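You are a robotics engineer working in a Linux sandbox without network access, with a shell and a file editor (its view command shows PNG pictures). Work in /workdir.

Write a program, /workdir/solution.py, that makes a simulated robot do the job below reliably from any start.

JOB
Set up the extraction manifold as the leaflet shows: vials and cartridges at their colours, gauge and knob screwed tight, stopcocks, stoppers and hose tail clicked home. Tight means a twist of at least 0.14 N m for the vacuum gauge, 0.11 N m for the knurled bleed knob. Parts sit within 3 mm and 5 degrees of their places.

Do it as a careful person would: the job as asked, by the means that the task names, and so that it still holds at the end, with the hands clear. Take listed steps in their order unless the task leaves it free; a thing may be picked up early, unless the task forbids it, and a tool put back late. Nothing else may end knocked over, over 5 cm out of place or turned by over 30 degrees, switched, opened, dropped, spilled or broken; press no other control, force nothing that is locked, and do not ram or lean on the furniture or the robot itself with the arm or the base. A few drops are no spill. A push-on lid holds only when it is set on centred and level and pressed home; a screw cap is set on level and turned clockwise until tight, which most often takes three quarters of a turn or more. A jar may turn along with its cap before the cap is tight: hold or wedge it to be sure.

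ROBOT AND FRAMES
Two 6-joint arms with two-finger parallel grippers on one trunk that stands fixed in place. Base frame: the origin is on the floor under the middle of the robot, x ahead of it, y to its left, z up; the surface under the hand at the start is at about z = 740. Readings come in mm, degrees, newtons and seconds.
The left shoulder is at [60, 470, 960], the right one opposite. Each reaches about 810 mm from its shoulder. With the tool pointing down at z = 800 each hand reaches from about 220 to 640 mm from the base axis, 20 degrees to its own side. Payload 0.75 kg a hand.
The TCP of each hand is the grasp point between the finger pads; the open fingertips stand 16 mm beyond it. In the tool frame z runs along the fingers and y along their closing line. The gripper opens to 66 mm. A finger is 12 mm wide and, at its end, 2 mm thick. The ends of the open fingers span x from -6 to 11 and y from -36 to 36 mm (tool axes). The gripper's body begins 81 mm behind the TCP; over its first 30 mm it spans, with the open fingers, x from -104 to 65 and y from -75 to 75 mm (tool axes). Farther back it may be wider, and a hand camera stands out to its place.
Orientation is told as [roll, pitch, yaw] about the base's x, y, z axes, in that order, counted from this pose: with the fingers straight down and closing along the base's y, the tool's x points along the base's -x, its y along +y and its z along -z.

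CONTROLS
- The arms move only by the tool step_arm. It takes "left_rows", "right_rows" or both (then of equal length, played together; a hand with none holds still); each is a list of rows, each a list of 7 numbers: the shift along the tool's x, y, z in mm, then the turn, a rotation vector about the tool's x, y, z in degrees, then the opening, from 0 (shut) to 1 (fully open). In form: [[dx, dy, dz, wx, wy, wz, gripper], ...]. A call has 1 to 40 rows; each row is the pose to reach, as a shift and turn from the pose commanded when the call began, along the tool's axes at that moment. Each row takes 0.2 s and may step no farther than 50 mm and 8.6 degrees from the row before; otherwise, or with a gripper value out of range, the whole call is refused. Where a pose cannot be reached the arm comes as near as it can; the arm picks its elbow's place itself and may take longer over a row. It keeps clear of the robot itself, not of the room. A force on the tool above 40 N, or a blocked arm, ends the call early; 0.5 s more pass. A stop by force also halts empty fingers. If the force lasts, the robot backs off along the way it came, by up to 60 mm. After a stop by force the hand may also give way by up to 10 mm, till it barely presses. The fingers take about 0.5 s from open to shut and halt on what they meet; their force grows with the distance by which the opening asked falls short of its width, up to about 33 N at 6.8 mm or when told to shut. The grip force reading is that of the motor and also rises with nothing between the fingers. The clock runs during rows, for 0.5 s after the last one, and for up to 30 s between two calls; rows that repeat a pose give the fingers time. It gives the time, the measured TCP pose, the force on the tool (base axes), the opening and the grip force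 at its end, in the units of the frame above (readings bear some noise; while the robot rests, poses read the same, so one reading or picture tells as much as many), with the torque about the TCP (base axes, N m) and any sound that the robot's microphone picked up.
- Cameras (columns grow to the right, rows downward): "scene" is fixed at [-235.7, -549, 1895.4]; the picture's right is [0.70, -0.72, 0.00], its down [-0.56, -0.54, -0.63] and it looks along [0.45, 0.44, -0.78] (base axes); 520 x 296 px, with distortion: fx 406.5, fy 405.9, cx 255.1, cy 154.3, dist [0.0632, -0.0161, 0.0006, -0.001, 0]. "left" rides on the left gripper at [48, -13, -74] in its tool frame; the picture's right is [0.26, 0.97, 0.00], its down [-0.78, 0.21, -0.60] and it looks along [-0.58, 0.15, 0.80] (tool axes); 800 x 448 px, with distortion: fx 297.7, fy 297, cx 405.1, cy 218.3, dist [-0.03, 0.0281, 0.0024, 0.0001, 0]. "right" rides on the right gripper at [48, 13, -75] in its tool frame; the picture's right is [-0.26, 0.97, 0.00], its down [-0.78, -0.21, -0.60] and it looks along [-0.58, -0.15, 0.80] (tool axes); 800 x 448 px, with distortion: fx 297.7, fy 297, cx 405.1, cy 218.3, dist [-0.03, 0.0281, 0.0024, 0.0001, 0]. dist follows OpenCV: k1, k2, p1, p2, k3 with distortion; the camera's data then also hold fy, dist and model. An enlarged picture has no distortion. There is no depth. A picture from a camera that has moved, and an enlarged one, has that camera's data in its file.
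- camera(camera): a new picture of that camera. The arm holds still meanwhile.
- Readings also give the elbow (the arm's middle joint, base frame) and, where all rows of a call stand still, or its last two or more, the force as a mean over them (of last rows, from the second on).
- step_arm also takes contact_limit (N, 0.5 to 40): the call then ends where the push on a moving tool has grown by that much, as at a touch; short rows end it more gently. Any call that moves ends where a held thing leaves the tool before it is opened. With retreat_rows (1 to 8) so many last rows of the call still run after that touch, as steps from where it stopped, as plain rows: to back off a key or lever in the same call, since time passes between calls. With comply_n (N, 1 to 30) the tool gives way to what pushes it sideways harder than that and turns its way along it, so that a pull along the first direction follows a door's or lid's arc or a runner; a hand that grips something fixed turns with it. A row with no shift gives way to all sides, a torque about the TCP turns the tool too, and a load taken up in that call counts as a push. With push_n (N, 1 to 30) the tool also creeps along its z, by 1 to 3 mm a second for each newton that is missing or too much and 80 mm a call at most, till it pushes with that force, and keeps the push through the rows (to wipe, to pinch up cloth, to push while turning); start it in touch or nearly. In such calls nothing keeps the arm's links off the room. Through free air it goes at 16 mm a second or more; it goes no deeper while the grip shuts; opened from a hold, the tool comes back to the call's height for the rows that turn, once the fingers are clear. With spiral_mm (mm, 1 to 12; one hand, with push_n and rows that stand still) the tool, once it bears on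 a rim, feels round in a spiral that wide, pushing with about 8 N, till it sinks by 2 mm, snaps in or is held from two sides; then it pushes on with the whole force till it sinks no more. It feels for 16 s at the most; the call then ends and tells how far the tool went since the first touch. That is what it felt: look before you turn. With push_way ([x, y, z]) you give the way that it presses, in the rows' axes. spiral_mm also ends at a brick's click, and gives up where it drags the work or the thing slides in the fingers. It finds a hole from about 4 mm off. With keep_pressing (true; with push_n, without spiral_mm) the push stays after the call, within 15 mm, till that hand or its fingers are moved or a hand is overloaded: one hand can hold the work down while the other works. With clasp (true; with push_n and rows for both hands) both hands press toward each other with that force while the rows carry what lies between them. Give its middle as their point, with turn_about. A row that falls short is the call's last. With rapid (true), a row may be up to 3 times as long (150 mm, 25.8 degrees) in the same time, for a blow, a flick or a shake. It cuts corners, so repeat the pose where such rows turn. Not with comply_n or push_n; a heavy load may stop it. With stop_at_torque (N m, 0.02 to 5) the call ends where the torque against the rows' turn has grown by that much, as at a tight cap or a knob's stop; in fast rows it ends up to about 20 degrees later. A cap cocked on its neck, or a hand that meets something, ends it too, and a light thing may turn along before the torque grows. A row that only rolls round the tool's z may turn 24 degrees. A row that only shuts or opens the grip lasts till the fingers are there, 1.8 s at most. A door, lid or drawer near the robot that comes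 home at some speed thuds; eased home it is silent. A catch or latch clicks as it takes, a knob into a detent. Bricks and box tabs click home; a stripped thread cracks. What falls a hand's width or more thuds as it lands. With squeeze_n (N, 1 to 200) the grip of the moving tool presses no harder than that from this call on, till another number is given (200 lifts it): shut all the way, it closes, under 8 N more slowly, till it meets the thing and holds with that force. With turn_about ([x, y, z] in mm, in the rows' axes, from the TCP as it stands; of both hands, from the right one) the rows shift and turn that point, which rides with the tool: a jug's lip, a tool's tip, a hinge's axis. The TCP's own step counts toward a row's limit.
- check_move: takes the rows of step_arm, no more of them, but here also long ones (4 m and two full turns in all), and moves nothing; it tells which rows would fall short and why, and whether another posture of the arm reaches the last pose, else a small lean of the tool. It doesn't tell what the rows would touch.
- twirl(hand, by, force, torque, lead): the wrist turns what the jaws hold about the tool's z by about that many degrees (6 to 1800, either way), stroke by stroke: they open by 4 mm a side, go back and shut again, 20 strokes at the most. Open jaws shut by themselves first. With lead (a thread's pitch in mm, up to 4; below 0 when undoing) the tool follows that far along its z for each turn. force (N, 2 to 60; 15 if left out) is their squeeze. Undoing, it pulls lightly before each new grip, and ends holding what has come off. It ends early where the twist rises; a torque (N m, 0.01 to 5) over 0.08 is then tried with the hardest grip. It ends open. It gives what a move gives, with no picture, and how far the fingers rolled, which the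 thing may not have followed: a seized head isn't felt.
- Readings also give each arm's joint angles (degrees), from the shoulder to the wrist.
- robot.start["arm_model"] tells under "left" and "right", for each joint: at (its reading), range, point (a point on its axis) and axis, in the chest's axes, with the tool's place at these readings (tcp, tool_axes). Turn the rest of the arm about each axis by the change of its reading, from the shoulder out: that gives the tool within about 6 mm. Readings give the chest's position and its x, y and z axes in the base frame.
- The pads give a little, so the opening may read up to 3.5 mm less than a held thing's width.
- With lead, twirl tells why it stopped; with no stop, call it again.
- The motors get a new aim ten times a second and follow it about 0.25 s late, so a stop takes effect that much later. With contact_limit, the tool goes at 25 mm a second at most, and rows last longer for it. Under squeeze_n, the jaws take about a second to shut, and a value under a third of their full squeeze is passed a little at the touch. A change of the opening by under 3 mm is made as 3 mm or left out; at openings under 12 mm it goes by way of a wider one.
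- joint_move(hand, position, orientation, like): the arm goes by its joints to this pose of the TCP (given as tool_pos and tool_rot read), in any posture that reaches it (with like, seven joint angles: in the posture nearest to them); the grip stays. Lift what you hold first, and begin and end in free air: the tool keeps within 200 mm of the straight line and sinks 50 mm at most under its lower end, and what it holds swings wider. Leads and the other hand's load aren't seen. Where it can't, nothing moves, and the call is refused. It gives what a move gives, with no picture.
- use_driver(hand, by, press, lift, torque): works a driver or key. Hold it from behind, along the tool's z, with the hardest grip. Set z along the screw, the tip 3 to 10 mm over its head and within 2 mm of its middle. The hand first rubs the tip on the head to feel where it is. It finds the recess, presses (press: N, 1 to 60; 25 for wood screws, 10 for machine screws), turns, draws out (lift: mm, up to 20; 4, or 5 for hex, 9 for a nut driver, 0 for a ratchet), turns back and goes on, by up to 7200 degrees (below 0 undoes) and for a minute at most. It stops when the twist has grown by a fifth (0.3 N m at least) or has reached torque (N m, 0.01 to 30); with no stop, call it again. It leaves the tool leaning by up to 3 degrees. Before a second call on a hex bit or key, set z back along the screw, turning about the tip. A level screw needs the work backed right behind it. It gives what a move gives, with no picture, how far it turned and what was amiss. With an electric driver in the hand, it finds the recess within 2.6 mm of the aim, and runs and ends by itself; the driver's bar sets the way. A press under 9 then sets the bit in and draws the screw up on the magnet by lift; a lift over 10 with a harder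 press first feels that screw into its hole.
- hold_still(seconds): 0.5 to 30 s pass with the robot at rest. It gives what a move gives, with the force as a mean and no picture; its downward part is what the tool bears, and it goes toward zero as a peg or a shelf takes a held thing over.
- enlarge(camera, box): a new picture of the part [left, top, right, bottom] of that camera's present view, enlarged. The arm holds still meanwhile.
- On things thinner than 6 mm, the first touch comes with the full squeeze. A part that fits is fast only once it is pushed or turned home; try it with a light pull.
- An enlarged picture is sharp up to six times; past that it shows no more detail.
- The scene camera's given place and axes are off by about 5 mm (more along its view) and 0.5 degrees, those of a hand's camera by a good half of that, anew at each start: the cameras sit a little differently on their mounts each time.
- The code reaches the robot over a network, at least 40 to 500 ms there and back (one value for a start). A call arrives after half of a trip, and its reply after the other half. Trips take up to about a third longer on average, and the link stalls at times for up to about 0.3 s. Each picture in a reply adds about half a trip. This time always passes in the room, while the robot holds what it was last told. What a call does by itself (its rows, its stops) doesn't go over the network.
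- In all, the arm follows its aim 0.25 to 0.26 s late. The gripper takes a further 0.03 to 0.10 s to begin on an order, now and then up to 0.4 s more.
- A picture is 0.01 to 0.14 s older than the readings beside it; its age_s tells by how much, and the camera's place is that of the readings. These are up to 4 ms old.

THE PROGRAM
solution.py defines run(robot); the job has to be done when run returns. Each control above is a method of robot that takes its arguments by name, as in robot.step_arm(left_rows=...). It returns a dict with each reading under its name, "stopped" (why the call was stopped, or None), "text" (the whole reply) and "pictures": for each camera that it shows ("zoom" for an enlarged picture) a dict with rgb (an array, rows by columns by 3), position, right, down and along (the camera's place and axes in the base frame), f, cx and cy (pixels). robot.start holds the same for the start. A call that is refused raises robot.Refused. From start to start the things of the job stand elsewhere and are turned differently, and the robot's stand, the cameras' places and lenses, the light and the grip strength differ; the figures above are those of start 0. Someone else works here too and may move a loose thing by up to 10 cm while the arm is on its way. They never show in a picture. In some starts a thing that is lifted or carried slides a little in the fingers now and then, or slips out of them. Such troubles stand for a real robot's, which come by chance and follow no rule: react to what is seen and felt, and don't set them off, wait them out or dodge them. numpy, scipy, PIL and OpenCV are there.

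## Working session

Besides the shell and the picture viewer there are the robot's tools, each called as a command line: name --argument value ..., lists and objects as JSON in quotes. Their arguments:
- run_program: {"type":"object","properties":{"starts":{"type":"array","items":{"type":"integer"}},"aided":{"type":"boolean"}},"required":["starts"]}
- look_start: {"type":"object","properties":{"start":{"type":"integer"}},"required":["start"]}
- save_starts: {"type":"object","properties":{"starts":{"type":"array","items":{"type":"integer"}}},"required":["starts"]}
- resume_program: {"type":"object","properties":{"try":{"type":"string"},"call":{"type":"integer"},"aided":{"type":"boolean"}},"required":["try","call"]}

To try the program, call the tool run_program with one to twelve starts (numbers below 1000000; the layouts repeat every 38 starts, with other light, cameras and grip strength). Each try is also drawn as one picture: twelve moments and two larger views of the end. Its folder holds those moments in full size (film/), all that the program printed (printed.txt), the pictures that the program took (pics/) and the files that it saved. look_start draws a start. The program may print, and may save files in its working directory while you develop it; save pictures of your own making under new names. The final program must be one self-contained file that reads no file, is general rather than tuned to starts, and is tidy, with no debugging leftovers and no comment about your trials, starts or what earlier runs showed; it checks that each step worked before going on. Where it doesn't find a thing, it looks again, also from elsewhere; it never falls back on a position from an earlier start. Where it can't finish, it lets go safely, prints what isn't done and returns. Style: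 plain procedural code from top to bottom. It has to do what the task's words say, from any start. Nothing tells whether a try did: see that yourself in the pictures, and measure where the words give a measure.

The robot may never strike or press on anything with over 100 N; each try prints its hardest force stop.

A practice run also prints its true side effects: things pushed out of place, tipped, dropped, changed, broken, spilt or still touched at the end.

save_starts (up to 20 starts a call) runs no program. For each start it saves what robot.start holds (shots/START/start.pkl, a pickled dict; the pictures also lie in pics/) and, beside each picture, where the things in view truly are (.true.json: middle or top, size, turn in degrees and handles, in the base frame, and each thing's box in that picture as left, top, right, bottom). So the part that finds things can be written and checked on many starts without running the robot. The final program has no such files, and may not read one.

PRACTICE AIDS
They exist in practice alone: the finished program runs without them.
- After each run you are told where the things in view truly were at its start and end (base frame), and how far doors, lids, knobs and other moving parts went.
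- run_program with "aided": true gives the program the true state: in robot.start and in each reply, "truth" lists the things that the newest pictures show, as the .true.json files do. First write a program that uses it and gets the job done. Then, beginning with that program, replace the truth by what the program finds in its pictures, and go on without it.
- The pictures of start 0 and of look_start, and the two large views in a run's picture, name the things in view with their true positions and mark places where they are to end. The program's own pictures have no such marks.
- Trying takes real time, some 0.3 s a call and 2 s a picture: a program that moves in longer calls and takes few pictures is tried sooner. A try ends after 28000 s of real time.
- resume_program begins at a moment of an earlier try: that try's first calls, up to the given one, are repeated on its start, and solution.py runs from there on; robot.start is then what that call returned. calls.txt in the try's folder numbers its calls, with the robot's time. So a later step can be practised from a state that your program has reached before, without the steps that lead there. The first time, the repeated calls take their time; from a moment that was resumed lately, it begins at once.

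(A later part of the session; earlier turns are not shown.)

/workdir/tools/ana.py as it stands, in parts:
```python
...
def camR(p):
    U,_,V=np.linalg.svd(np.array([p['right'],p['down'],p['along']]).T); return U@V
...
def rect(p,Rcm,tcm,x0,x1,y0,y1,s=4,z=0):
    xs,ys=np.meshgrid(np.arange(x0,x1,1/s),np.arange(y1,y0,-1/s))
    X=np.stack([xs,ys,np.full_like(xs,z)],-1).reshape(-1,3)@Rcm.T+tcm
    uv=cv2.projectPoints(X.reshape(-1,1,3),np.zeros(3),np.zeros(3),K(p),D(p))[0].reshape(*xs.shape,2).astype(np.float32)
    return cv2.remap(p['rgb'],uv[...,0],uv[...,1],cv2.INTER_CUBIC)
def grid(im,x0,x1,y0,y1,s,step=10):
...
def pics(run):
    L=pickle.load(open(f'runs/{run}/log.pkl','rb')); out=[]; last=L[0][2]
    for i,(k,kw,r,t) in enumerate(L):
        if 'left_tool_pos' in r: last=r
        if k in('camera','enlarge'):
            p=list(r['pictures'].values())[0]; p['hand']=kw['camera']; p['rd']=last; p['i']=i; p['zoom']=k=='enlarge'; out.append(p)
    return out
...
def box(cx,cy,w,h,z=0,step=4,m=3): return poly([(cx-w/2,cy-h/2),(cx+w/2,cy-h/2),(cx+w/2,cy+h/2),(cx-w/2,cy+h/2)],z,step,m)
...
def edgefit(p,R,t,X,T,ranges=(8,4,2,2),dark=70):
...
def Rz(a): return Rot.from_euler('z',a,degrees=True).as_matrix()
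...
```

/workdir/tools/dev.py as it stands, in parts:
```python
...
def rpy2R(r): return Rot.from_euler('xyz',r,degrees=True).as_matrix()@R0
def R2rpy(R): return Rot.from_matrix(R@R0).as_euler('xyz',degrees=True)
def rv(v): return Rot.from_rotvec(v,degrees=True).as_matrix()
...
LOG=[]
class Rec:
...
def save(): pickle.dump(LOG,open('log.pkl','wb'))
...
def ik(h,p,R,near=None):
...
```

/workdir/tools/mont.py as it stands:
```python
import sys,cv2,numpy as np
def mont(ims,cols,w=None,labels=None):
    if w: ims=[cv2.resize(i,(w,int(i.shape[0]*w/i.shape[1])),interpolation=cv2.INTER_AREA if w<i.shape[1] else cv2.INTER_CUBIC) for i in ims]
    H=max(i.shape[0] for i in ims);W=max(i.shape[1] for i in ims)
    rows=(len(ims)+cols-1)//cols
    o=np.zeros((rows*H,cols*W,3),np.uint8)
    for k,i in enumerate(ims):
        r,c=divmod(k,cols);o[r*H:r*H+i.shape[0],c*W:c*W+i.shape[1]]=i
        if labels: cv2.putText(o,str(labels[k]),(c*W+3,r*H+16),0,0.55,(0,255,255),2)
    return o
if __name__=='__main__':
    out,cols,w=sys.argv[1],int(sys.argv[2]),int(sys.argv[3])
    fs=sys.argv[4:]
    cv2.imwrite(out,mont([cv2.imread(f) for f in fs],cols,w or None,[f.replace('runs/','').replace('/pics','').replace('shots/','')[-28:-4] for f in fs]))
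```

```bash
cd /workdir; cat > solution.py <<'E'
import sys; sys.path.insert(0,'/workdir/tools')
from dev import *
np.set_printoptions(precision=2,suppress=True,linewidth=170)
LO=np.array([-170,-100,8,-170,-100,-170]);HI=np.array([170,66,170,170,120,170])
def run(robot):
    robot=Rec(robot); h='right'
    T=robot.start['truth']
    def jm(h,p,R):
        q=ik(h,p,R)
        robot.joint_move(hand=h,position=list(map(float,p)),orientation=R2rpy(R).tolist(),like=[q[0],q[1],0,*q[2:]])
        return robot.hold_still(seconds=.5)
    jm('left',[350,450,1050],rpy2R([0,0,0]))
    jm('right',[350,-250,1050],rpy2R([0,0,0]))
    c=np.mean([o['centre'] for o in T if o['name']=='stopcock' and o['tilt']==0],0)-[30,0,10]
    rng=np.random.default_rng(1)
    ray=np.array([-.27,-.07,1.04]); ray/=np.linalg.norm(ray)
    V=[]
    while len(V)<22:
        a=rng.uniform(0,2*np.pi); R=rv(rng.uniform(0,60)*np.array([np.cos(a),np.sin(a),0]))@rpy2R([0,0,rng.uniform(-160,160)])
        p=c-rng.uniform(220,320)*R@ray-R@[48,13,-74]
        q=ik(h,p,R)
        if q is None or (q<LO).any() or (q>HI).any() or p[2]<900 or abs(q[3])>80 or q[4]<20: continue
        W=p-200*R[:,2]
        if any(x[0]>560 for x in (p,W)) or np.hypot(*(p[:2]-[60,-470]))<200: continue
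        V.append((p,R,q))
    V.sort(key=lambda v:v[2][5])
    for p,R,q in V:
        try: jm(h,p,R)
        except robot.Refused as e: print('refused',e); continue
        robot.camera(camera=h); LOG[-1][2]['pictures'][h]['name']='tray'
        robot.enlarge(camera=h,box=[240,10,560,189])
    # fingers at several openings
    jm('right',[400,-420,900],rpy2R([0,0,0]))
    jm('left',[450,700,900],rpy2R([0,0,0]))
    for g in (1,.66,.4,.18,0):
        robot.step_arm(left_rows=[[0]*6+[g]]*5,right_rows=[[0]*6+[g]]*5)
        for hh in ('left','right'):
            robot.camera(camera=hh); LOG[-1][2]['pictures'][hh]['name']='fingers'
            robot.enlarge(camera=hh,box=[280,90,520,224]); LOG[-1][2]['pictures']['zoom']['name']='fingers'
    # one hand seen by the other
    robot.step_arm(left_rows=[[0]*6+[.5]]*5,right_rows=[[0]*6+[1]]*5)
    jm('right',[350,-200,1050],rpy2R([0,0,0]))
    R=rpy2R([0,-70,90]); jm('right',[330,-130,1060],R)
    for yaw in (-135,-90,-45,0,45):
        jm('left',[330,170,1000],rpy2R([0,0,yaw]))
        robot.camera(camera='right'); LOG[-1][2]['pictures']['right']['name']='hand'
        robot.enlarge(camera='right',box=[280,20,520,154]); LOG[-1][2]['pictures']['zoom']['name']='hand'
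    save()
E
```

```text
(no output)
```

run_program --starts '[0,7]' --aided true

```text
start 0: the program ran to its end; ended at 154 s after 146 calls; force stops 0; side effects: none; picture: runs/008_start0/film.png
truly, at the start (base frame, mm): glass manifold chamber middle [436.0, 187.0, 797.0], turned 65.0 degrees; vial carrier middle [283.0, 522.0, 788.0], turned -91.0 degrees; manifold cover middle [618.0, 541.0, 772.0], turned -147.0 degrees; red collection vial middle [382.0, 501.0, 786.0], turned 145.0 degrees; red extraction cartridge middle [442.0, -133.0, 790.0], turned -95.0 degrees; yellow collection vial middle [409.0, 657.0, 786.0], turned 171.0 degrees; yellow extraction cartridge middle [667.0, -170.0, 782.0], turned 42.0 degrees; green collection vial middle [391.0, 412.0, 786.0], turned -88.0 degrees; green extraction cartridge middle [544.0, -97.0, 782.0], turned -31.0 degrees; blue collection vial middle [448.0, 540.0, 786.0], turned -27.0 degrees; blue extraction cartridge middle [535.0, -164.0, 782.0], turned -137.0 degrees; stopcock middle [382.0, -84.0, 769.0], turned -95.0 degrees; stopcock middle [378.0, -127.0, 769.0], turned -95.0 degrees; stopcock middle [375.0, -171.0, 769.0], turned -95.0 degrees; stopcock middle [556.0, -351.0, 745.0], turned -31.0 degrees; port stopper middle [326.0, -79.0, 763.0], turned -95.0 degrees
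truly, at the end (base frame, mm): glass manifold chamber middle [436.0, 187.0, 797.0], turned 65.0 degrees; vial carrier middle [283.0, 522.0, 788.0], turned -91.0 degrees; manifold cover middle [618.0, 541.0, 772.0], turned -147.0 degrees; red collection vial middle [382.0, 501.0, 786.0], turned 145.0 degrees; red extraction cartridge middle [442.0, -133.0, 790.0], turned -95.0 degrees; yellow collection vial middle [409.0, 657.0, 786.0], turned 171.0 degrees; yellow extraction cartridge middle [667.0, -170.0, 782.0], turned 42.0 degrees; green collection vial middle [391.0, 412.0, 786.0], turned -88.0 degrees; blue collection vial middle [448.0, 540.0, 786.0], turned -27.0 degrees; blue extraction cartridge middle [535.0, -164.0, 782.0], turned -137.0 degrees; stopcock middle [382.0, -84.0, 769.0], turned -95.0 degrees; stopcock middle [378.0, -127.0, 769.0], turned -95.0 degrees; stopcock middle [375.0, -171.0, 769.0], turned -95.0 degrees; stopcock middle [556.0, -351.0, 745.0], turned -31.0 degrees; port stopper middle [326.0, -79.0, 763.0], turned -95.0 degrees; port stopper middle [322.0, -123.0, 763.0], turned -95.0 degrees

start 7: the program ran to its end; ended at 180 s after 146 calls; force stops 0; side effects: none; picture: runs/008_start7/film.png
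truly, at the start (base frame, mm): glass manifold chamber middle [466.0, 190.0, 797.0], turned 81.0 degrees; vial carrier middle [277.0, 497.0, 788.0], turned -94.0 degrees; manifold cover middle [598.0, 540.0, 772.0], turned -175.0 degrees; red collection vial middle [331.0, 306.0, 786.0], turned 161.0 degrees; red extraction cartridge middle [596.0, -146.0, 782.0], turned -31.0 degrees; yellow collection vial middle [383.0, 694.0, 786.0], turned -167.0 degrees; yellow extraction cartridge middle [505.0, -221.0, 790.0], turned -90.0 degrees; green collection vial middle [480.0, 438.0, 786.0], turned 24.0 degrees; green extraction cartridge middle [536.0, 2.0, 752.0], turned -6.0 degrees; blue collection vial middle [391.0, 642.0, 786.0], turned -112.0 degrees; blue extraction cartridge middle [573.0, -215.0, 782.0], turned 83.0 degrees; stopcock middle [419.0, -48.0, 745.0], turned 92.0 degrees; stopcock middle [441.0, -133.0, 769.0], turned -90.0 degrees; stopcock middle [441.0, -177.0, 769.0], turned -90.0 degrees; stopcock middle [559.0, -289.0, 745.0], turned 14.0 degrees; port stopper middle [387.0, -27.0, 746.0], turned 10.0 degrees
truly, at the end (base frame, mm): glass manifold chamber middle [466.0, 190.0, 797.0], turned 81.0 degrees; vial carrier middle [277.0, 497.0, 788.0], turned -94.0 degrees; manifold cover middle [598.0, 540.0, 772.0], turned -175.0 degrees; red collection vial middle [331.0, 306.0, 786.0], turned 161.0 degrees; red extraction cartridge middle [596.0, -146.0, 782.0], turned -31.0 degrees; yellow collection vial middle [383.0, 694.0, 786.0], turned -167.0 degrees; green collection vial middle [480.0, 438.0, 786.0], turned 24.0 degrees; green extraction cartridge middle [536.0, 2.0, 752.0], turned -6.0 degrees; blue collection vial middle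 [391.0, 642.0, 786.0], turned -112.0 degrees; blue extraction cartridge middle [573.0, -215.0, 782.0], turned 83.0 degrees; knurled bleed knob middle [316.0, -138.0, 770.0], turned 163.0 degrees; hose tail middle [299.0, -22.0, 747.0], turned 168.0 degrees; fittings holder middle [415.0, -155.0, 754.0], turned -90.0 degrees; leaflet middle [715.0, 131.0, 873.0], turned -104.0 degrees
```

```bash
cd /workdir; cat runs/008_start7/printed.txt; python3 - <<'E'
import sys; sys.path.insert(0,'tools')
from ana import *
from mont import mont
P=pics('008_start7')
cv2.imwrite('v/a.png',mont([p['rgb'][...,::-1] for p in P if p.get('name')=='hand'][:8],2))
cv2.imwrite('v/b.png',mont([p['rgb'][...,::-1] for p in P if p.get('name')=='fingers' and p['hand']=='left' and not p['zoom']][1:],2))
E
```

```text
(no output)
```

View /workdir/v/a.png

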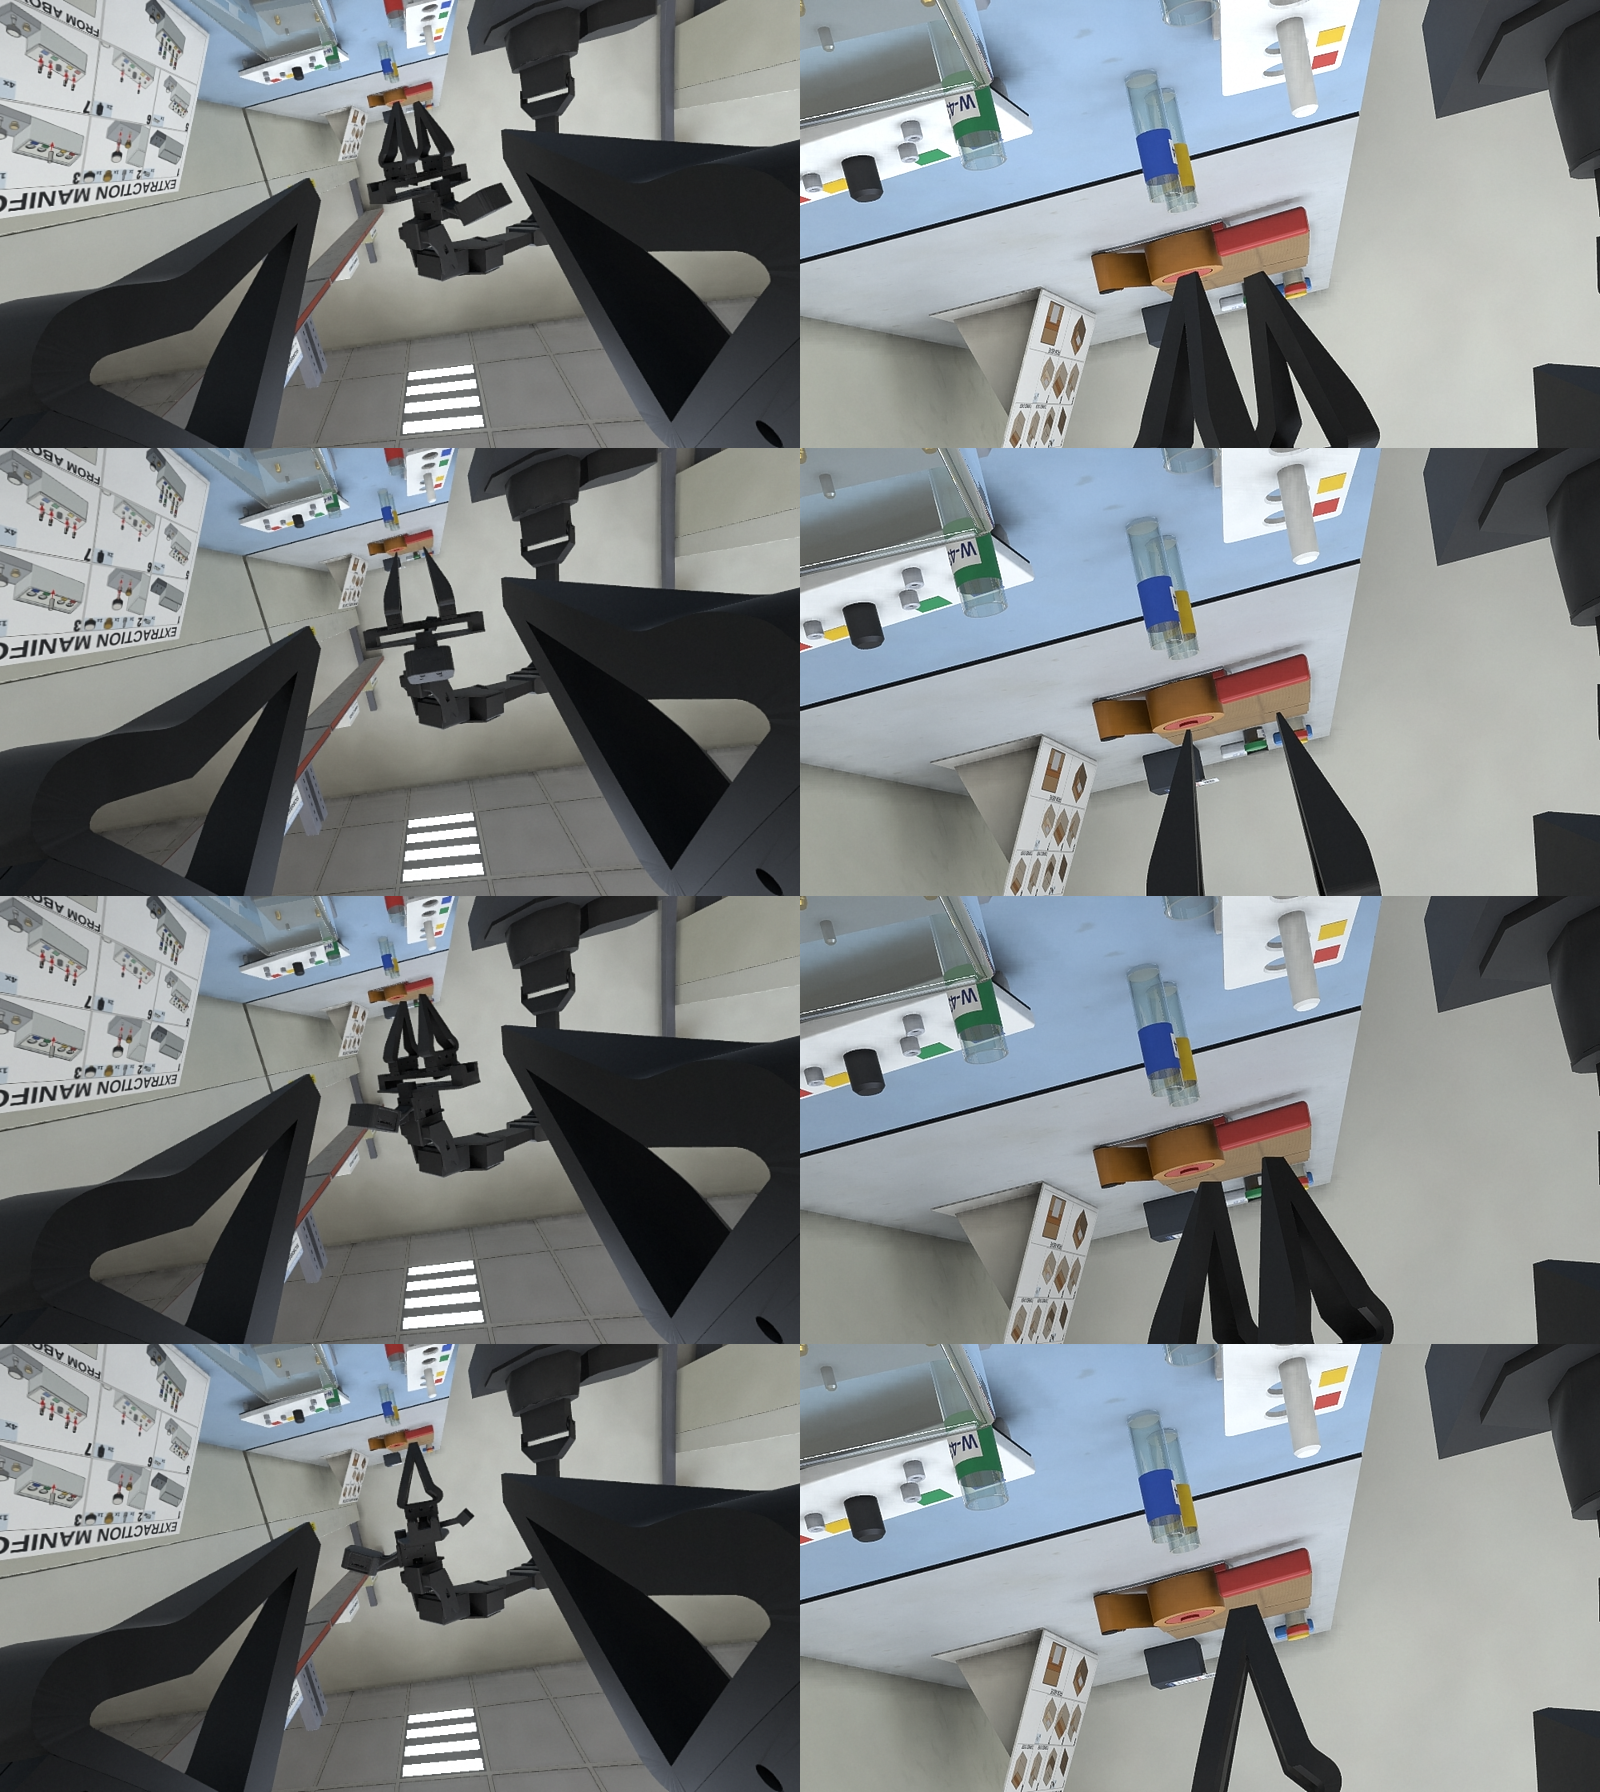

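View /workdir/v/b.png

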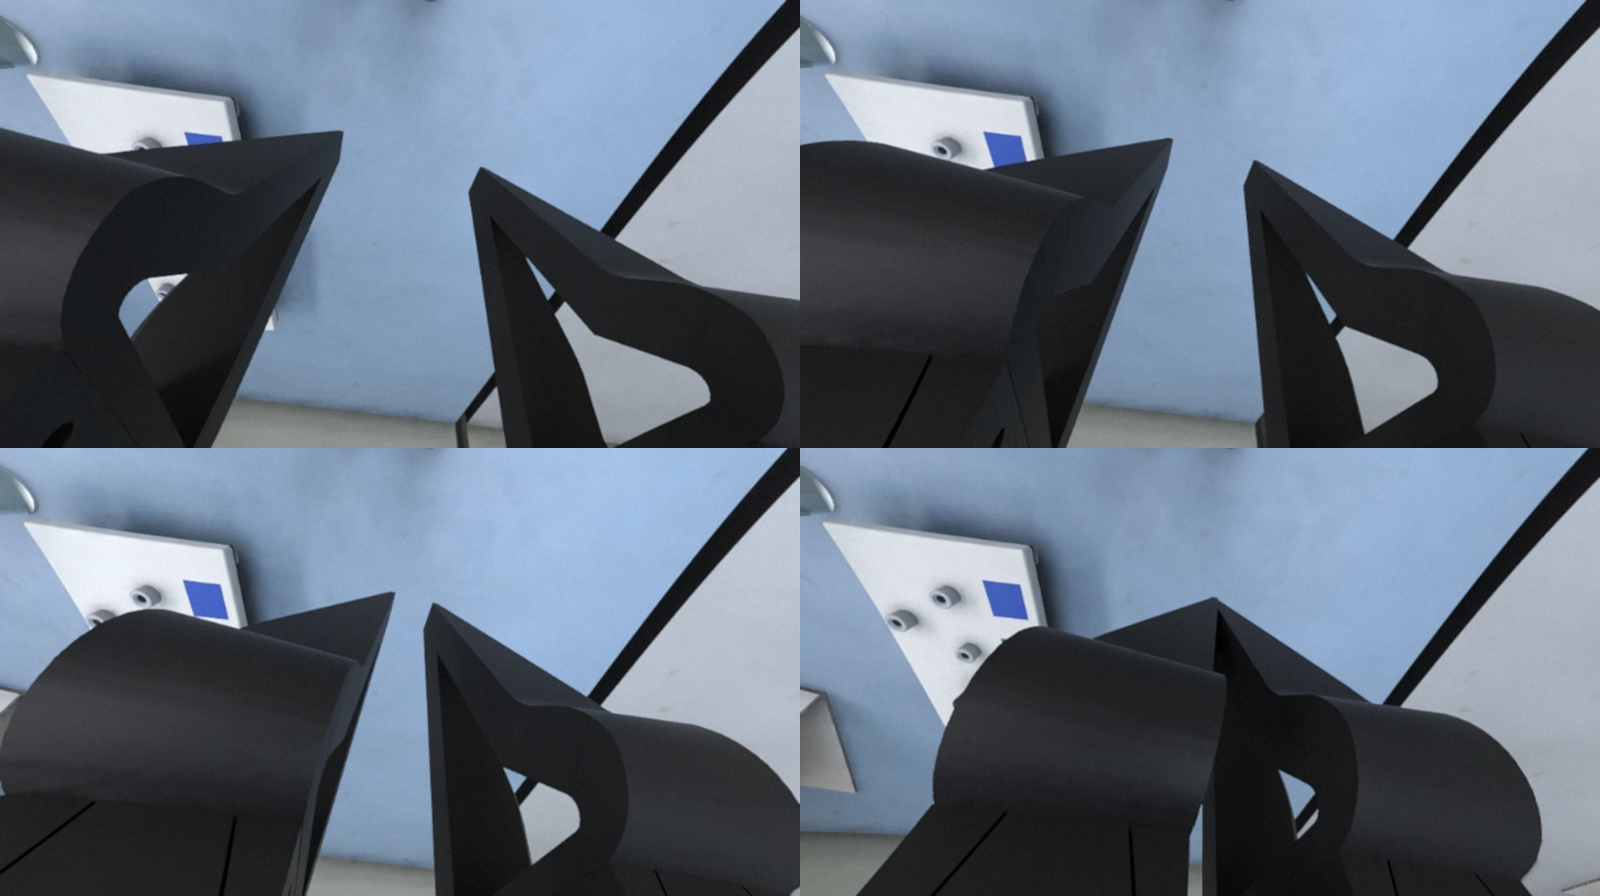

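```bash
cd /workdir; python3 - <<'E'
import sys; sys.path.insert(0,'tools')
from ana import *
import glob
for f in sorted(glob.glob('runs/*/log.pkl')):
    L=pickle.load(open(f,'rb')); seen={}
    for k,kw,r,t in L:
        for o in r.get('truth',[]):
            if not any(s in o['name'] for s in ('vial','cartr','stop','cover','chamber')): seen[o['name']]=o
    print(f)
    for o in seen.values(): print('   ',list(o.values()))
E
python3 - <<'E'
import json,glob
for s in range(38):
  seen={}
  for f in glob.glob(f'/workdir/shots/{s}/pics/*.true.json'):
    for o in json.load(open(f))['things']:
        if not any(s in o['name'] for s in ('vial','cartr','stop','cover','chamber')): seen[o['name']]=o
  if seen: print(s,seen)
E
```

```text
runs/005_start0/log.pkl
runs/006_start0/log.pkl
runs/007_start0/log.pkl
runs/007_start11/log.pkl
runs/007_start3/log.pkl
runs/007_start5/log.pkl
    ['vacuum gauge', [366.0, -332.0, 776.0], [44.0, 44.0, 37.0], 14.0, 0, [758.0, 795.0]]
runs/007_start7/log.pkl
runs/007_start9/log.pkl
runs/008_start0/log.pkl
    ['vacuum gauge', [245.0, -291.0, 758.0], [44.0, 44.0, 37.0], -19.0, 180, [740.0, 777.0]]
    ['knurled bleed knob', [282.0, -170.0, 770.0], [26.0, 26.0, 24.0], -49.0, 0, [758.0, 782.0]]
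runs/008_start7/log.pkl
    ['vacuum gauge', [332.0, -243.0, 776.0], [44.0, 44.0, 37.0], -178.0, 0, [758.0, 795.0]]
    ['knurled bleed knob', [316.0, -138.0, 770.0], [26.0, 26.0, 24.0], 163.0, 0, [758.0, 782.0]]
    ['hose tail', [299.0, -22.0, 747.0], [16.0, 16.0, 38.0], 168.0, 97, [734.0, 759.0]]
    ['fittings holder', [415.0, -155.0, 754.0], [180.0, 240.0, 28.0], -90.0, 0, [740.0, 768.0]]
    ['leaflet', [715.0, 131.0, 873.0], [420.0, 193.0, 265.0], -104.0, 0, [740.0, 1005.0]]
8 {'vacuum gauge': {'name': 'vacuum gauge', 'centre': [241.0, -275.0, 760.0], 'size': [44.0, 44.0, 37.0], 'yaw': 100.0, 'tilt': 63, 'foot_top_z': [729.0, 792.0]}}
```

```bash
cd /workdir; python3 - <<'E'
import sys; sys.path.insert(0,'tools')
from ana import *
from mont import mont
P=[p for p in pics('008_start7') if p.get('name')=='tray']
o=[]
for p in P:
    Rw=Rz(-90); tw=np.array([415,-155,758.]); Rc=camR(p); R=Rc.T@Rw; t=Rc.T@(tw-p['position'])
    R,t,e,n,_=edgefit(p,R,t,*box(0,0,180,240,m=12),dark=45,ranges=(25,15,10,5,3,2))
    print(round(e,2),n,Rc@t+p['position'],Rot.from_matrix(Rc@R@Rw.T).as_rotvec(degrees=True))
    if e<.25 and n>150:o.append(rect(p,R,t,-100,100,-130,130,4))
med=np.median(o,0).astype(np.uint8)
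cv2.imwrite('v/a.png',np.hstack([grid(np.clip(med*1.4,0,255).astype(np.uint8),-100,100,-130,130,4),grid(o[1],-100,100,-130,130,4)]))
E
```

```text
0.09 119 [ 412.65 -155.98  760.14] [ 0.96  2.61 -2.45]
0.07 119 [ 409.87 -160.54  757.24] [-0.25  2.4  -2.57]
0.07 109 [ 412.06 -160.58  756.42] [ 0.15  2.34 -2.85]
0.17 120 [ 408.41 -161.33  743.7 ] [-0.5  -6.01 -3.27]
0.09 128 [ 410.27 -160.12  756.47] [ 0.17  2.36 -2.6 ]
0.11 124 [ 409.81 -155.69  755.24] [-0.15  1.42 -2.73]
0.07 100 [ 405.81 -133.02  732.87] [-20.14 -15.   -15.73]
0.12 141 [ 411.79 -157.39  757.96] [ 0.94  2.88 -2.2 ]
0.06 115 [ 411.72 -159.26  760.33] [-0.04  2.04 -2.13]
0.08 142 [ 409.59 -159.93  756.59] [ 0.05  2.32 -2.52]
0.1 145 [ 430.79 -166.71  757.14] [-2.9   5.73 -8.74]
0.07 126 [ 415.81 -166.9   752.39] [-0.04  1.99 -3.37]
0.09 119 [ 413.86 -152.03  766.46] [ 1.17  2.41 -1.54]
0.11 98 [ 366.74 -170.16  744.7 ] [  3.99 -21.1    1.2 ]
0.07 138 [ 400.21 -162.3   763.84] [-0.46  2.63 -3.31]
0.05 147 [ 409.59 -163.7   756.78] [-0.46  1.75 -2.09]
0.03 99 [ 413.68 -157.9   757.3 ] [ 0.29  2.61 -2.57]
0.08 146 [ 411.16 -168.21  754.68] [-0.23  1.33 -3.02]
0.07 92 [ 412.56 -154.48  763.52] [ 0.23  2.15 -1.7 ]
0.07 109 [ 410.88 -160.18  757.09] [-0.14  2.24 -2.54]
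0.07 120 [ 411.06 -163.97  753.13] [ 0.03  2.23 -2.93]
0.1 139 [ 410.55 -162.42  761.48] [-2.3   4.88 -5.2 ]
numpy/_core/fromnumeric.py:3860: RuntimeWarning: Mean of empty slice.
  return _methods._mean(a, axis=axis, dtype=dtype,
numpy/_core/_methods.py:144: RuntimeWarning: invalid value encountered in scalar divide
  ret = ret.dtype.type(ret / rcount)
<stdin>:11: RuntimeWarning: invalid value encountered in cast
Traceback (most recent call last):
  File "<stdin>", line 12, in <module>
  File "/workdir/tools/ana.py", line 21, in grid
    im=np.ascontiguousarray(im[...,::-1]); o=im.copy()
                            ~~^^^^^^^^^^
IndexError: invalid index to scalar variable.
```

View /workdir/v/a.png

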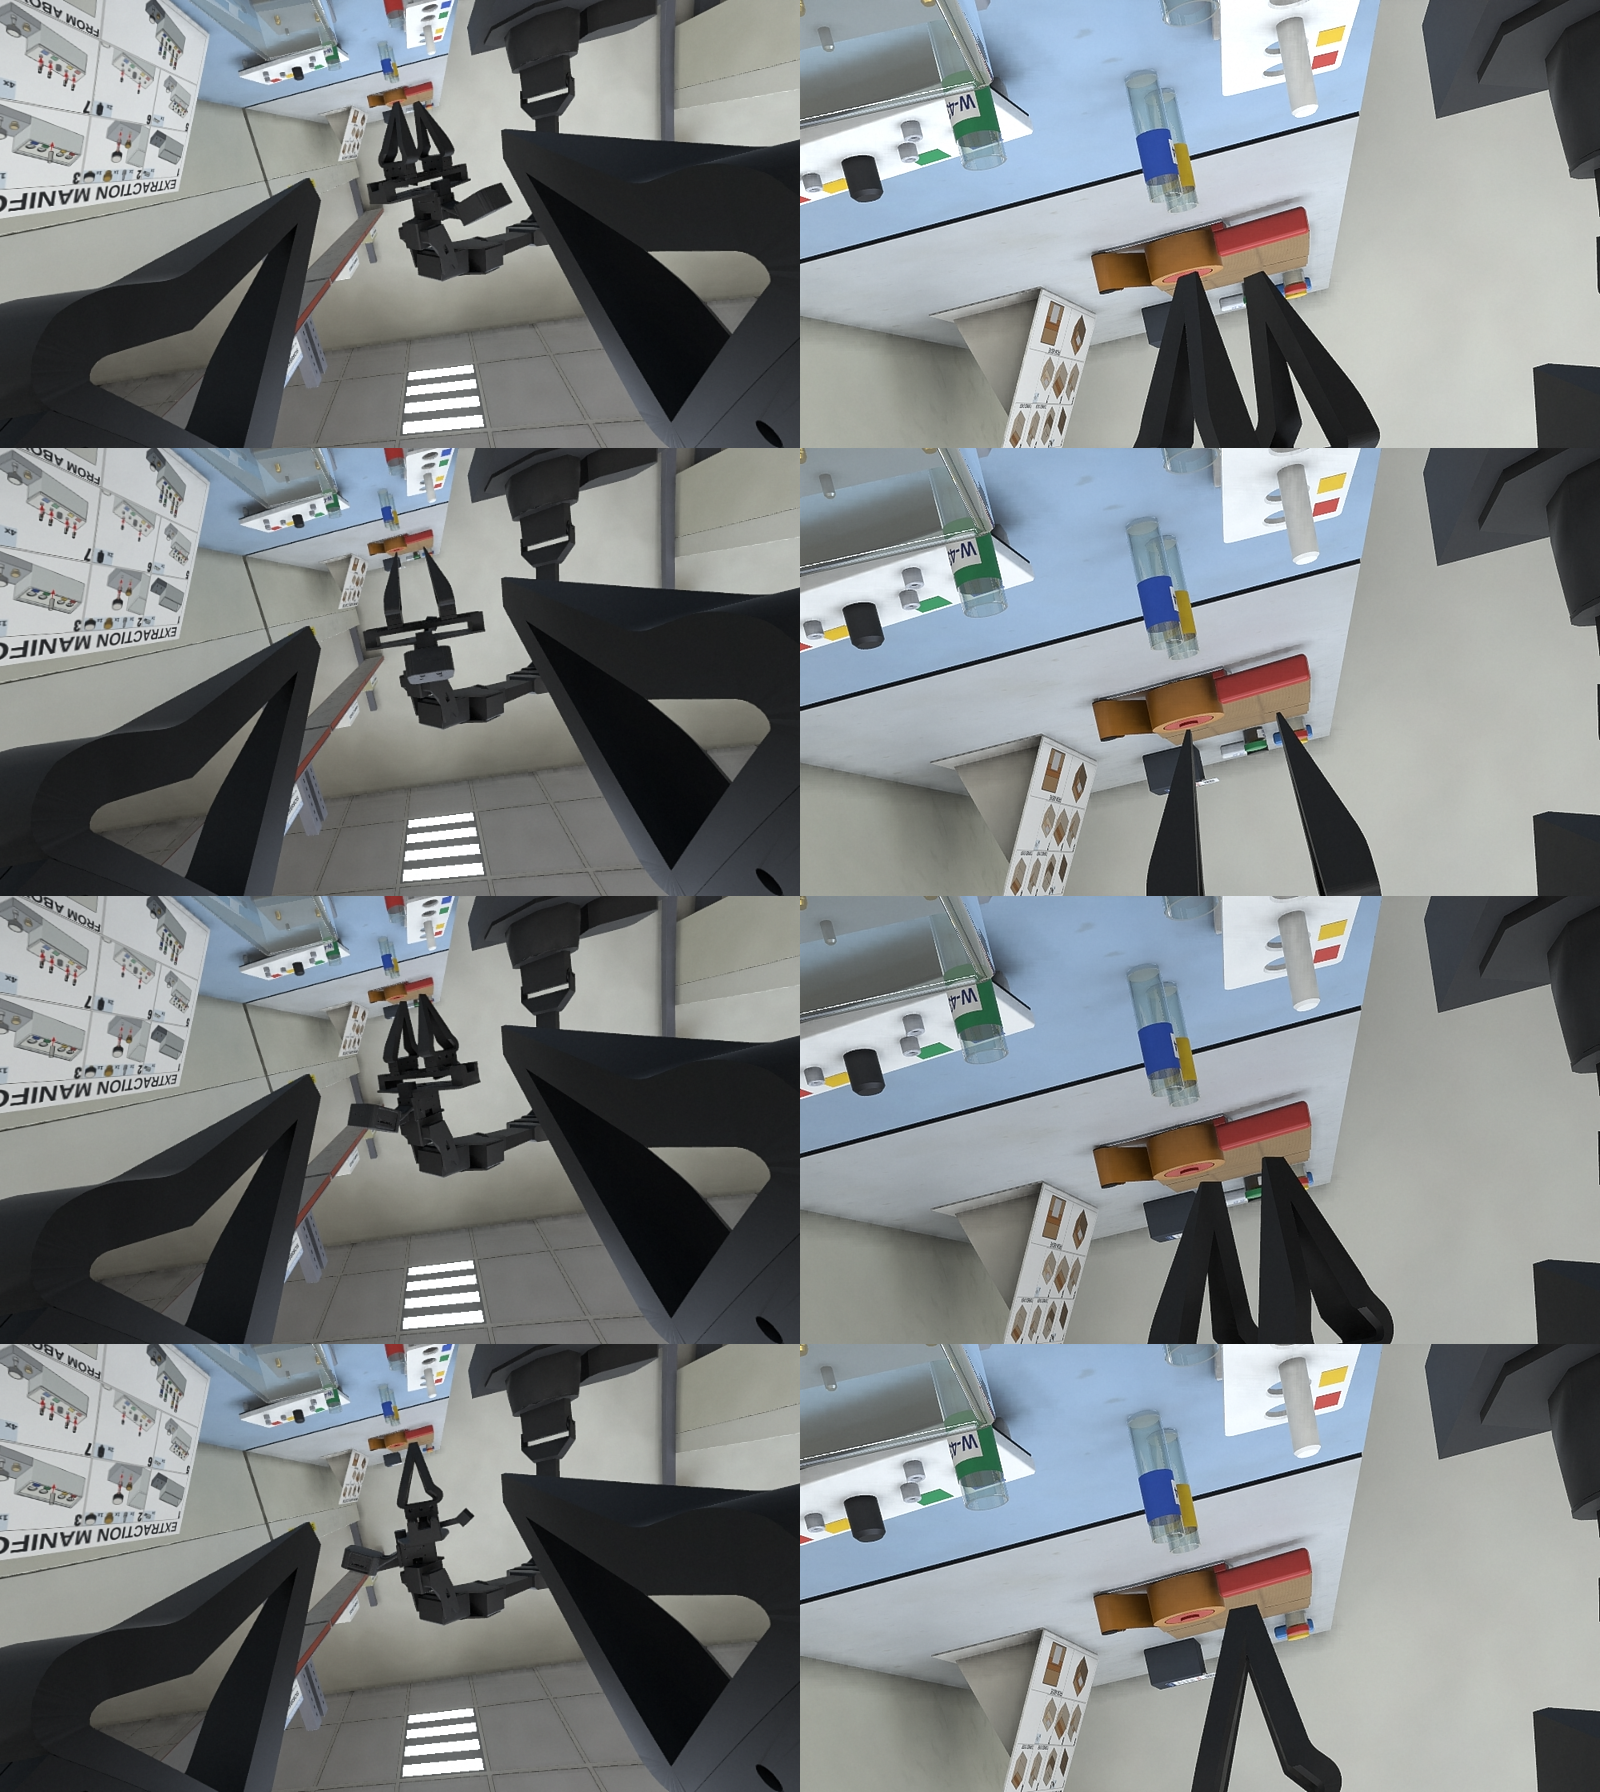

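```bash
cd /workdir; rm v/a.png
python3 - <<'E'
import sys; sys.path.insert(0,'tools')
from ana import *
P=[p for p in pics('008_start7') if p.get('name')=='tray']
o=[]
for p in P:
    Rw=Rz(-90); tw=np.array([415,-155,758.]); Rc=camR(p); R=Rc.T@Rw; t=Rc.T@(tw-p['position'])
    R,t,e,n,_=edgefit(p,R,t,*box(0,0,180,240,m=12),dark=45,ranges=(25,15,10,5,3,2))
    w=Rot.from_matrix(Rc@R@Rw.T).as_rotvec(degrees=True)
    if np.linalg.norm(w-[0,2.3,-2.5])<1.2:o.append(rect(p,R,t,-100,100,-130,130,4))
med=np.median(o,0).astype(np.uint8)
cv2.imwrite('v/a.png',grid(np.clip(med*1.4,0,255).astype(np.uint8),-100,100,-130,130,4))
E
```

```text
(no output)
```

View /workdir/v/a.png

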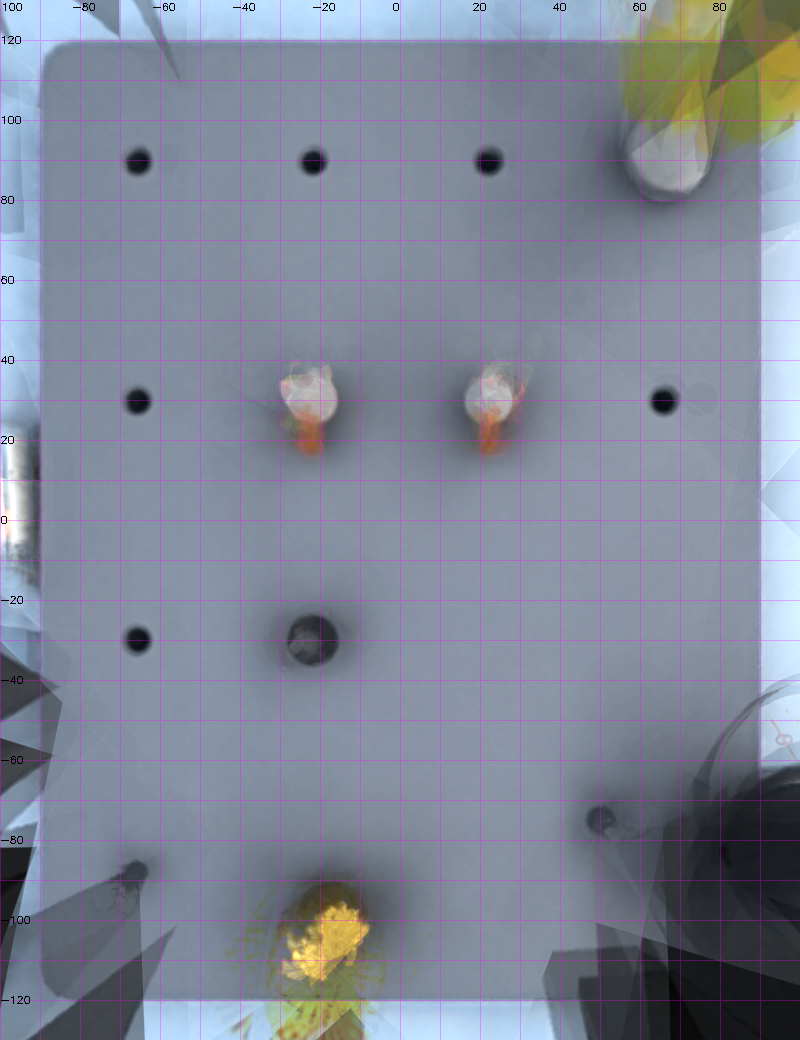

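```bash
cd /workdir; mkdir -p src; cat > src/10_maths.py <<'E'
# ------------------------------------------------------------------ poses (4 x 4, mm and radians)

DEG = np.pi / 180
EX, EY, EZ = np.eye(3)


def unit(v):
    v = np.asarray(v, float)
    return v / (np.linalg.norm(v, axis=-1, keepdims=True) + 1e-12)


def norm(v):
    return np.linalg.norm(v, axis=-1)


def dot(a, b):
    return (a * b).sum(-1)


def turn(v):
    """Rotation matrices from rotation vectors."""
    v = np.asarray(v, float)
    if v.ndim == 1:
        return cv2.Rodrigues(v)[0]
    return Rotation.from_rotvec(v.reshape(-1, 3)).as_matrix().reshape(v.shape + (3,))


def turn_vector(R):
    if R.ndim == 2:
        return Rotation.from_matrix(R).as_rotvec()
    return Rotation.from_matrix(R.reshape(-1, 3, 3)).as_rotvec().reshape(R.shape[:-1])


def about(axis, angle):
    """Rotation matrices about the x (0), y (1) or z (2) axis."""
    c, s = np.cos(angle), np.sin(angle)
    R = np.zeros(np.shape(angle) + (3, 3))
    i, j = (axis + 1) % 3, (axis + 2) % 3
    R[..., axis, axis] = 1
    R[..., i, i] = R[..., j, j] = c
    R[..., j, i], R[..., i, j] = s, -s
    return R


def pose(R=np.eye(3), p=np.zeros(3)):
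    R, p = np.asarray(R, float), np.asarray(p, float)
    T = np.zeros(np.broadcast_shapes(R.shape[:-2], p.shape[:-1]) + (4, 4))
    T[..., :3, :3], T[..., :3, 3], T[..., 3, 3] = R, p, 1
    return T


def shift(x, y, z):
    return pose(p=[x, y, z])


def level(x, y, z, yaw):
    return pose(about(2, yaw), np.stack(np.broadcast_arrays(x, y, z), -1))


def yaw_of(T):
    return np.arctan2(T[..., 1, 0], T[..., 0, 0])


def inv(T):
    R = np.swapaxes(T[..., :3, :3], -1, -2)
    return pose(R, -(R @ T[..., :3, 3:])[..., 0])


def apply(T, X):
    """Points X (n x 3, or one point) carried by the pose or poses T."""
    X = np.asarray(X, float)
    if X.ndim == 1:
        return T[..., :3, :3] @ X + T[..., :3, 3]
    return X @ np.swapaxes(T[..., :3, :3], -1, -2) + T[..., None, :3, 3]


def nudge(d):
    """A pose from a shift and a rotation vector."""
    d = np.asarray(d, float)
    return pose(turn(d[..., 3:]), d[..., :3])


def gap(A, B):
    """The shift and rotation vector that lead from A to B, in A's axes."""
    D = inv(A) @ B
    return np.concatenate([D[..., :3, 3], turn_vector(D[..., :3, :3])], -1)


def wrap(a):
    return (a + np.pi) % (2 * np.pi) - np.pi


def angle_between(a, b):
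    return np.arccos(np.clip(dot(unit(a), unit(b)), -1, 1))


def swing(a, b):
    """The least rotation that takes direction a to direction b."""
    axis = np.cross(a, b)
    if norm(axis) < 1e-9:
        axis = np.cross(a, [.36, .48, .8])
    return turn(unit(axis) * angle_between(a, b))


# ------------------------------------------------------------------ the arms' geometry

HANDS = ("left", "right")
OTHER = {"left": "right", "right": "left"}
SIDE = {"left": 1, "right": -1}
SHOULDER = {h: np.array([60., 470. * SIDE[h], 960.]) for h in HANDS}
UPPER_ARM, FOREARM, HAND_LENGTH = np.array([59.55, 0, 300]), 300., 199.7
JOINT_AXES = (2, 1, 1, 2, 1, 2)
TOOL_DOWN = np.diag([-1., 1, -1])
FULL_OPENING = 66.


def chain(hand, q):
    """For joint angles q: a point on each joint's axis, the axes, and the tool's pose."""
    q = np.asarray(q, float)
    R, frames = np.eye(3), []
    for k, axis in enumerate(JOINT_AXES):
        R = R @ about(axis, q[..., k])
        frames.append(R)
    elbow = SHOULDER[hand] + frames[1] @ UPPER_ARM
    wrist = elbow + FOREARM * frames[2][..., 2]
    shoulder = SHOULDER[hand] + 0 * elbow
    points = np.stack([shoulder, shoulder, elbow, wrist, wrist, wrist], -2)
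    axes = np.stack([F[..., axis] for F, axis in zip(frames, JOINT_AXES)], -2)
    return points, axes, pose(R, wrist + HAND_LENGTH * R[..., 2])


def forward(hand, q):
    return chain(hand, q)[2]


def jacobian(hand, q):
    points, axes, T = chain(hand, q)
    return np.vstack([np.cross(axes, T[:3, 3] - points).T, axes.T])


def backward(hand, T):
    """Joint angles for tool poses T, with the wrist bent downward; NaN where out of reach."""
    d = T[..., :3, 3] - HAND_LENGTH * T[..., :3, 2] - SHOULDER[hand]
    upper, slant = norm(UPPER_ARM), np.arctan2(UPPER_ARM[0], UPPER_ARM[2])
    c = (dot(d, d) - upper ** 2 - FOREARM ** 2) / (2 * upper * FOREARM)
    bend = np.arccos(np.where(abs(c) <= 1, c, np.nan))
    waist = np.arctan2(d[..., 1], d[..., 0])
    lean = (np.arctan2(np.hypot(d[..., 0], d[..., 1]), d[..., 2]) - slant
            - np.arctan2(FOREARM * np.sin(bend), upper + FOREARM * np.cos(bend)))
    M = about(1, -(lean + bend + slant)) @ about(2, -waist) @ T[..., :3, :3]
    return np.stack([waist, lean, bend + slant, np.arctan2(M[..., 1, 2], M[..., 0, 2]),
                     np.arccos(np.clip(M[..., 2, 2], -1, 1)), np.arctan2(M[..., 2, 1], -M[..., 2, 0])], -1)


def flipped(q):
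    """The same tool pose with the wrist bent the other way."""
    return np.concatenate([q[..., :3], wrap(q[..., 3:4] + np.pi), -q[..., 4:5], wrap(q[..., 5:] + np.pi)], -1)


def backward_near(hand, T, near):
    q = backward(hand, T)
    other = flipped(q)
    return np.where((norm(wrap(q - near)) <= norm(wrap(other - near)))[..., None], q, other)


def weight_torque(hand, q):
    """Roughly what the arm's own weight asks of each joint, in N m."""
    points, axes, T = chain(hand, q)
    shoulder, elbow, wrist = points[..., 1, :], points[..., 2, :], points[..., 3, :]
    masses = ((.8, (shoulder + elbow) / 2, 2), (.6, .45 * elbow + .55 * wrist, 3),
              (.9, wrist + 80 * T[..., :3, 2] - 10 * T[..., :3, 0], 6))
    torque = 0
    for kg, centre, carriers in masses:
        lever = centre[..., None, :] - points
        moment = lever[..., 0] * axes[..., 1] - lever[..., 1] * axes[..., 0]
        torque = torque + kg * .00981 * moment * (np.arange(6) < carriers)
    return torque
E
cat > tools/lib.py <<'E'
"""dev: load the src parts as one namespace"""
import glob, numpy as np, cv2, sys, pickle, time
from scipy.spatial.transform import Rotation
from scipy import ndimage
np.set_printoptions(precision=2,suppress=True,linewidth=190)
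cv2.setNumThreads(1)
for _f in sorted(glob.glob('/workdir/src/[0-9]*.py')): exec(compile(open(_f).read(),_f,'exec'),globals())
E
python3 - <<'E'
import sys; sys.path.insert(0,'tools')
from lib import *
import ana
# the nominal camera mounts, and whether the camera's place is noisy
for run in ['007_start0','007_start3','007_start5','007_start7','008_start0','008_start7']:
  for h in HANDS:
    M=[]
    for p in ana.pics(run):
        if p['hand']!=h or p['zoom']: continue
        T=pose(Rotation.from_euler('xyz',p['rd'][h+'_tool_rot'],degrees=True).as_matrix()@TOOL_DOWN,p['rd'][h+'_tool_pos'])
        M.append(inv(T)@pose(ana.camR(p),p['position']))
    if len(M)<10: continue
    M=np.array(M); v=turn_vector(M[:,:3,:3])/DEG
    print(run,h,M[:,:3,3].mean(0),M[:,:3,3].std(0),v.mean(0),v.std(0))
for s in range(6):
    st=pickle.load(open(f'shots/{s}/start.pkl','rb'))
    for h in HANDS:
        p=st['pictures'][h];m=st['arm_model'][h]; T=pose(np.array(m['tool_axes']).T,np.array(m['tcp'])+[0,0,960]); M=inv(T)@pose(ana.camR(p),p['position'])
        q=np.array(m['at'])[[0,1,3,4,5,6]]*DEG*[-SIDE[h],1,1,-SIDE[h],1,-SIDE[h]]
        print(h,M[:3,3],turn_vector(M[:3,:3])/DEG,gap(forward(h,q),T)/[1,1,1,DEG,DEG,DEG],p['f'],p['cx'],p['cy'])
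E
```

```text
007_start0 left [ 47.62 -12.79 -74.07] [0.42 0.44 0.21] [-31.13 -23.95  72.43] [0.07 0.06 0.04]
007_start3 left [ 47.69 -12.53 -74.26] [0.25 0.4  0.25] [-31.15 -23.96  72.47] [0.08 0.06 0.04]
007_start5 left [ 48.29 -12.66 -75.15] [0.27 0.35 0.25] [-31.18 -23.99  72.47] [0.05 0.07 0.04]
007_start7 left [ 48.1  -12.82 -75.  ] [0.34 0.39 0.21] [-31.16 -24.    72.49] [0.04 0.04 0.04]
008_start0 right [ 48.5   12.23 -74.88] [1.11 1.03 0.69] [-25.65 -33.34 100.81] [0.08 0.07 0.06]
008_start7 right [ 47.69  12.54 -74.56] [0.68 0.98 0.26] [-25.69 -33.4  100.84] [0.04 0.05 0.05]
left [ 47.98 -12.88 -74.2 ] [-31.06 -23.92  72.45] [-0.03  0.04  0.08 -0.01 -0.04 -0.04] 297.7 405.1 218.3
right [ 48.62  10.97 -74.52] [-25.59 -33.33 100.78] [-0.01  0.04  0.    0.   -0.05  0.05] 297.7 405.1 218.3
left [ 48.47 -12.31 -75.02] [-31.13 -24.07  72.38] [-0.08  0.    0.05  0.   -0.04 -0.05] 297.7 405.1 218.3
right [ 49.72  13.21 -74.75] [-25.68 -33.47 100.74] [-0.08  0.02  0.08 -0.   -0.04  0.04] 297.7 405.1 218.3
left [ 48.59 -12.46 -75.08] [-31.19 -24.    72.5 ] [-0.08 -0.01  0.01  0.   -0.04 -0.05] 297.7 405.1 218.3
right [ 49.05  13.49 -74.53] [-25.73 -33.41 100.86] [-0.06  0.02 -0.01  0.   -0.05  0.04] 297.7 405.1 218.3
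left [ 47.89 -12.4  -74.37] [-31.1 -23.9  72.5] [-0.03 -0.03  0.09 -0.   -0.04 -0.04] 297.7 405.1 218.3
right [ 49.8   12.04 -74.53] [-25.61 -33.32 100.85] [-0.11  0.01  0.04  0.01 -0.04  0.04] 297.7 405.1 218.3
left [ 47.98 -12.32 -75.17] [-31.14 -24.03  72.54] [-0.04 -0.05  0.12  0.   -0.04 -0.04] 297.7 405.1 218.3
right [ 48.45  14.49 -74.61] [-25.67 -33.4  100.9 ] [-0.1   0.03  0.11 -0.   -0.04  0.05] 297.7 405.1 218.3
left [ 48.65 -12.59 -75.39] [-31.23 -23.96  72.48] [-0.08 -0.04  0.1  -0.   -0.04 -0.04] 297.7 405.1 218.3
right [ 49.73  12.54 -74.41] [-25.75 -33.32 100.86] [-0.05  0.05  0.06  0.   -0.04  0.04] 297.7 405.1 218.3
```

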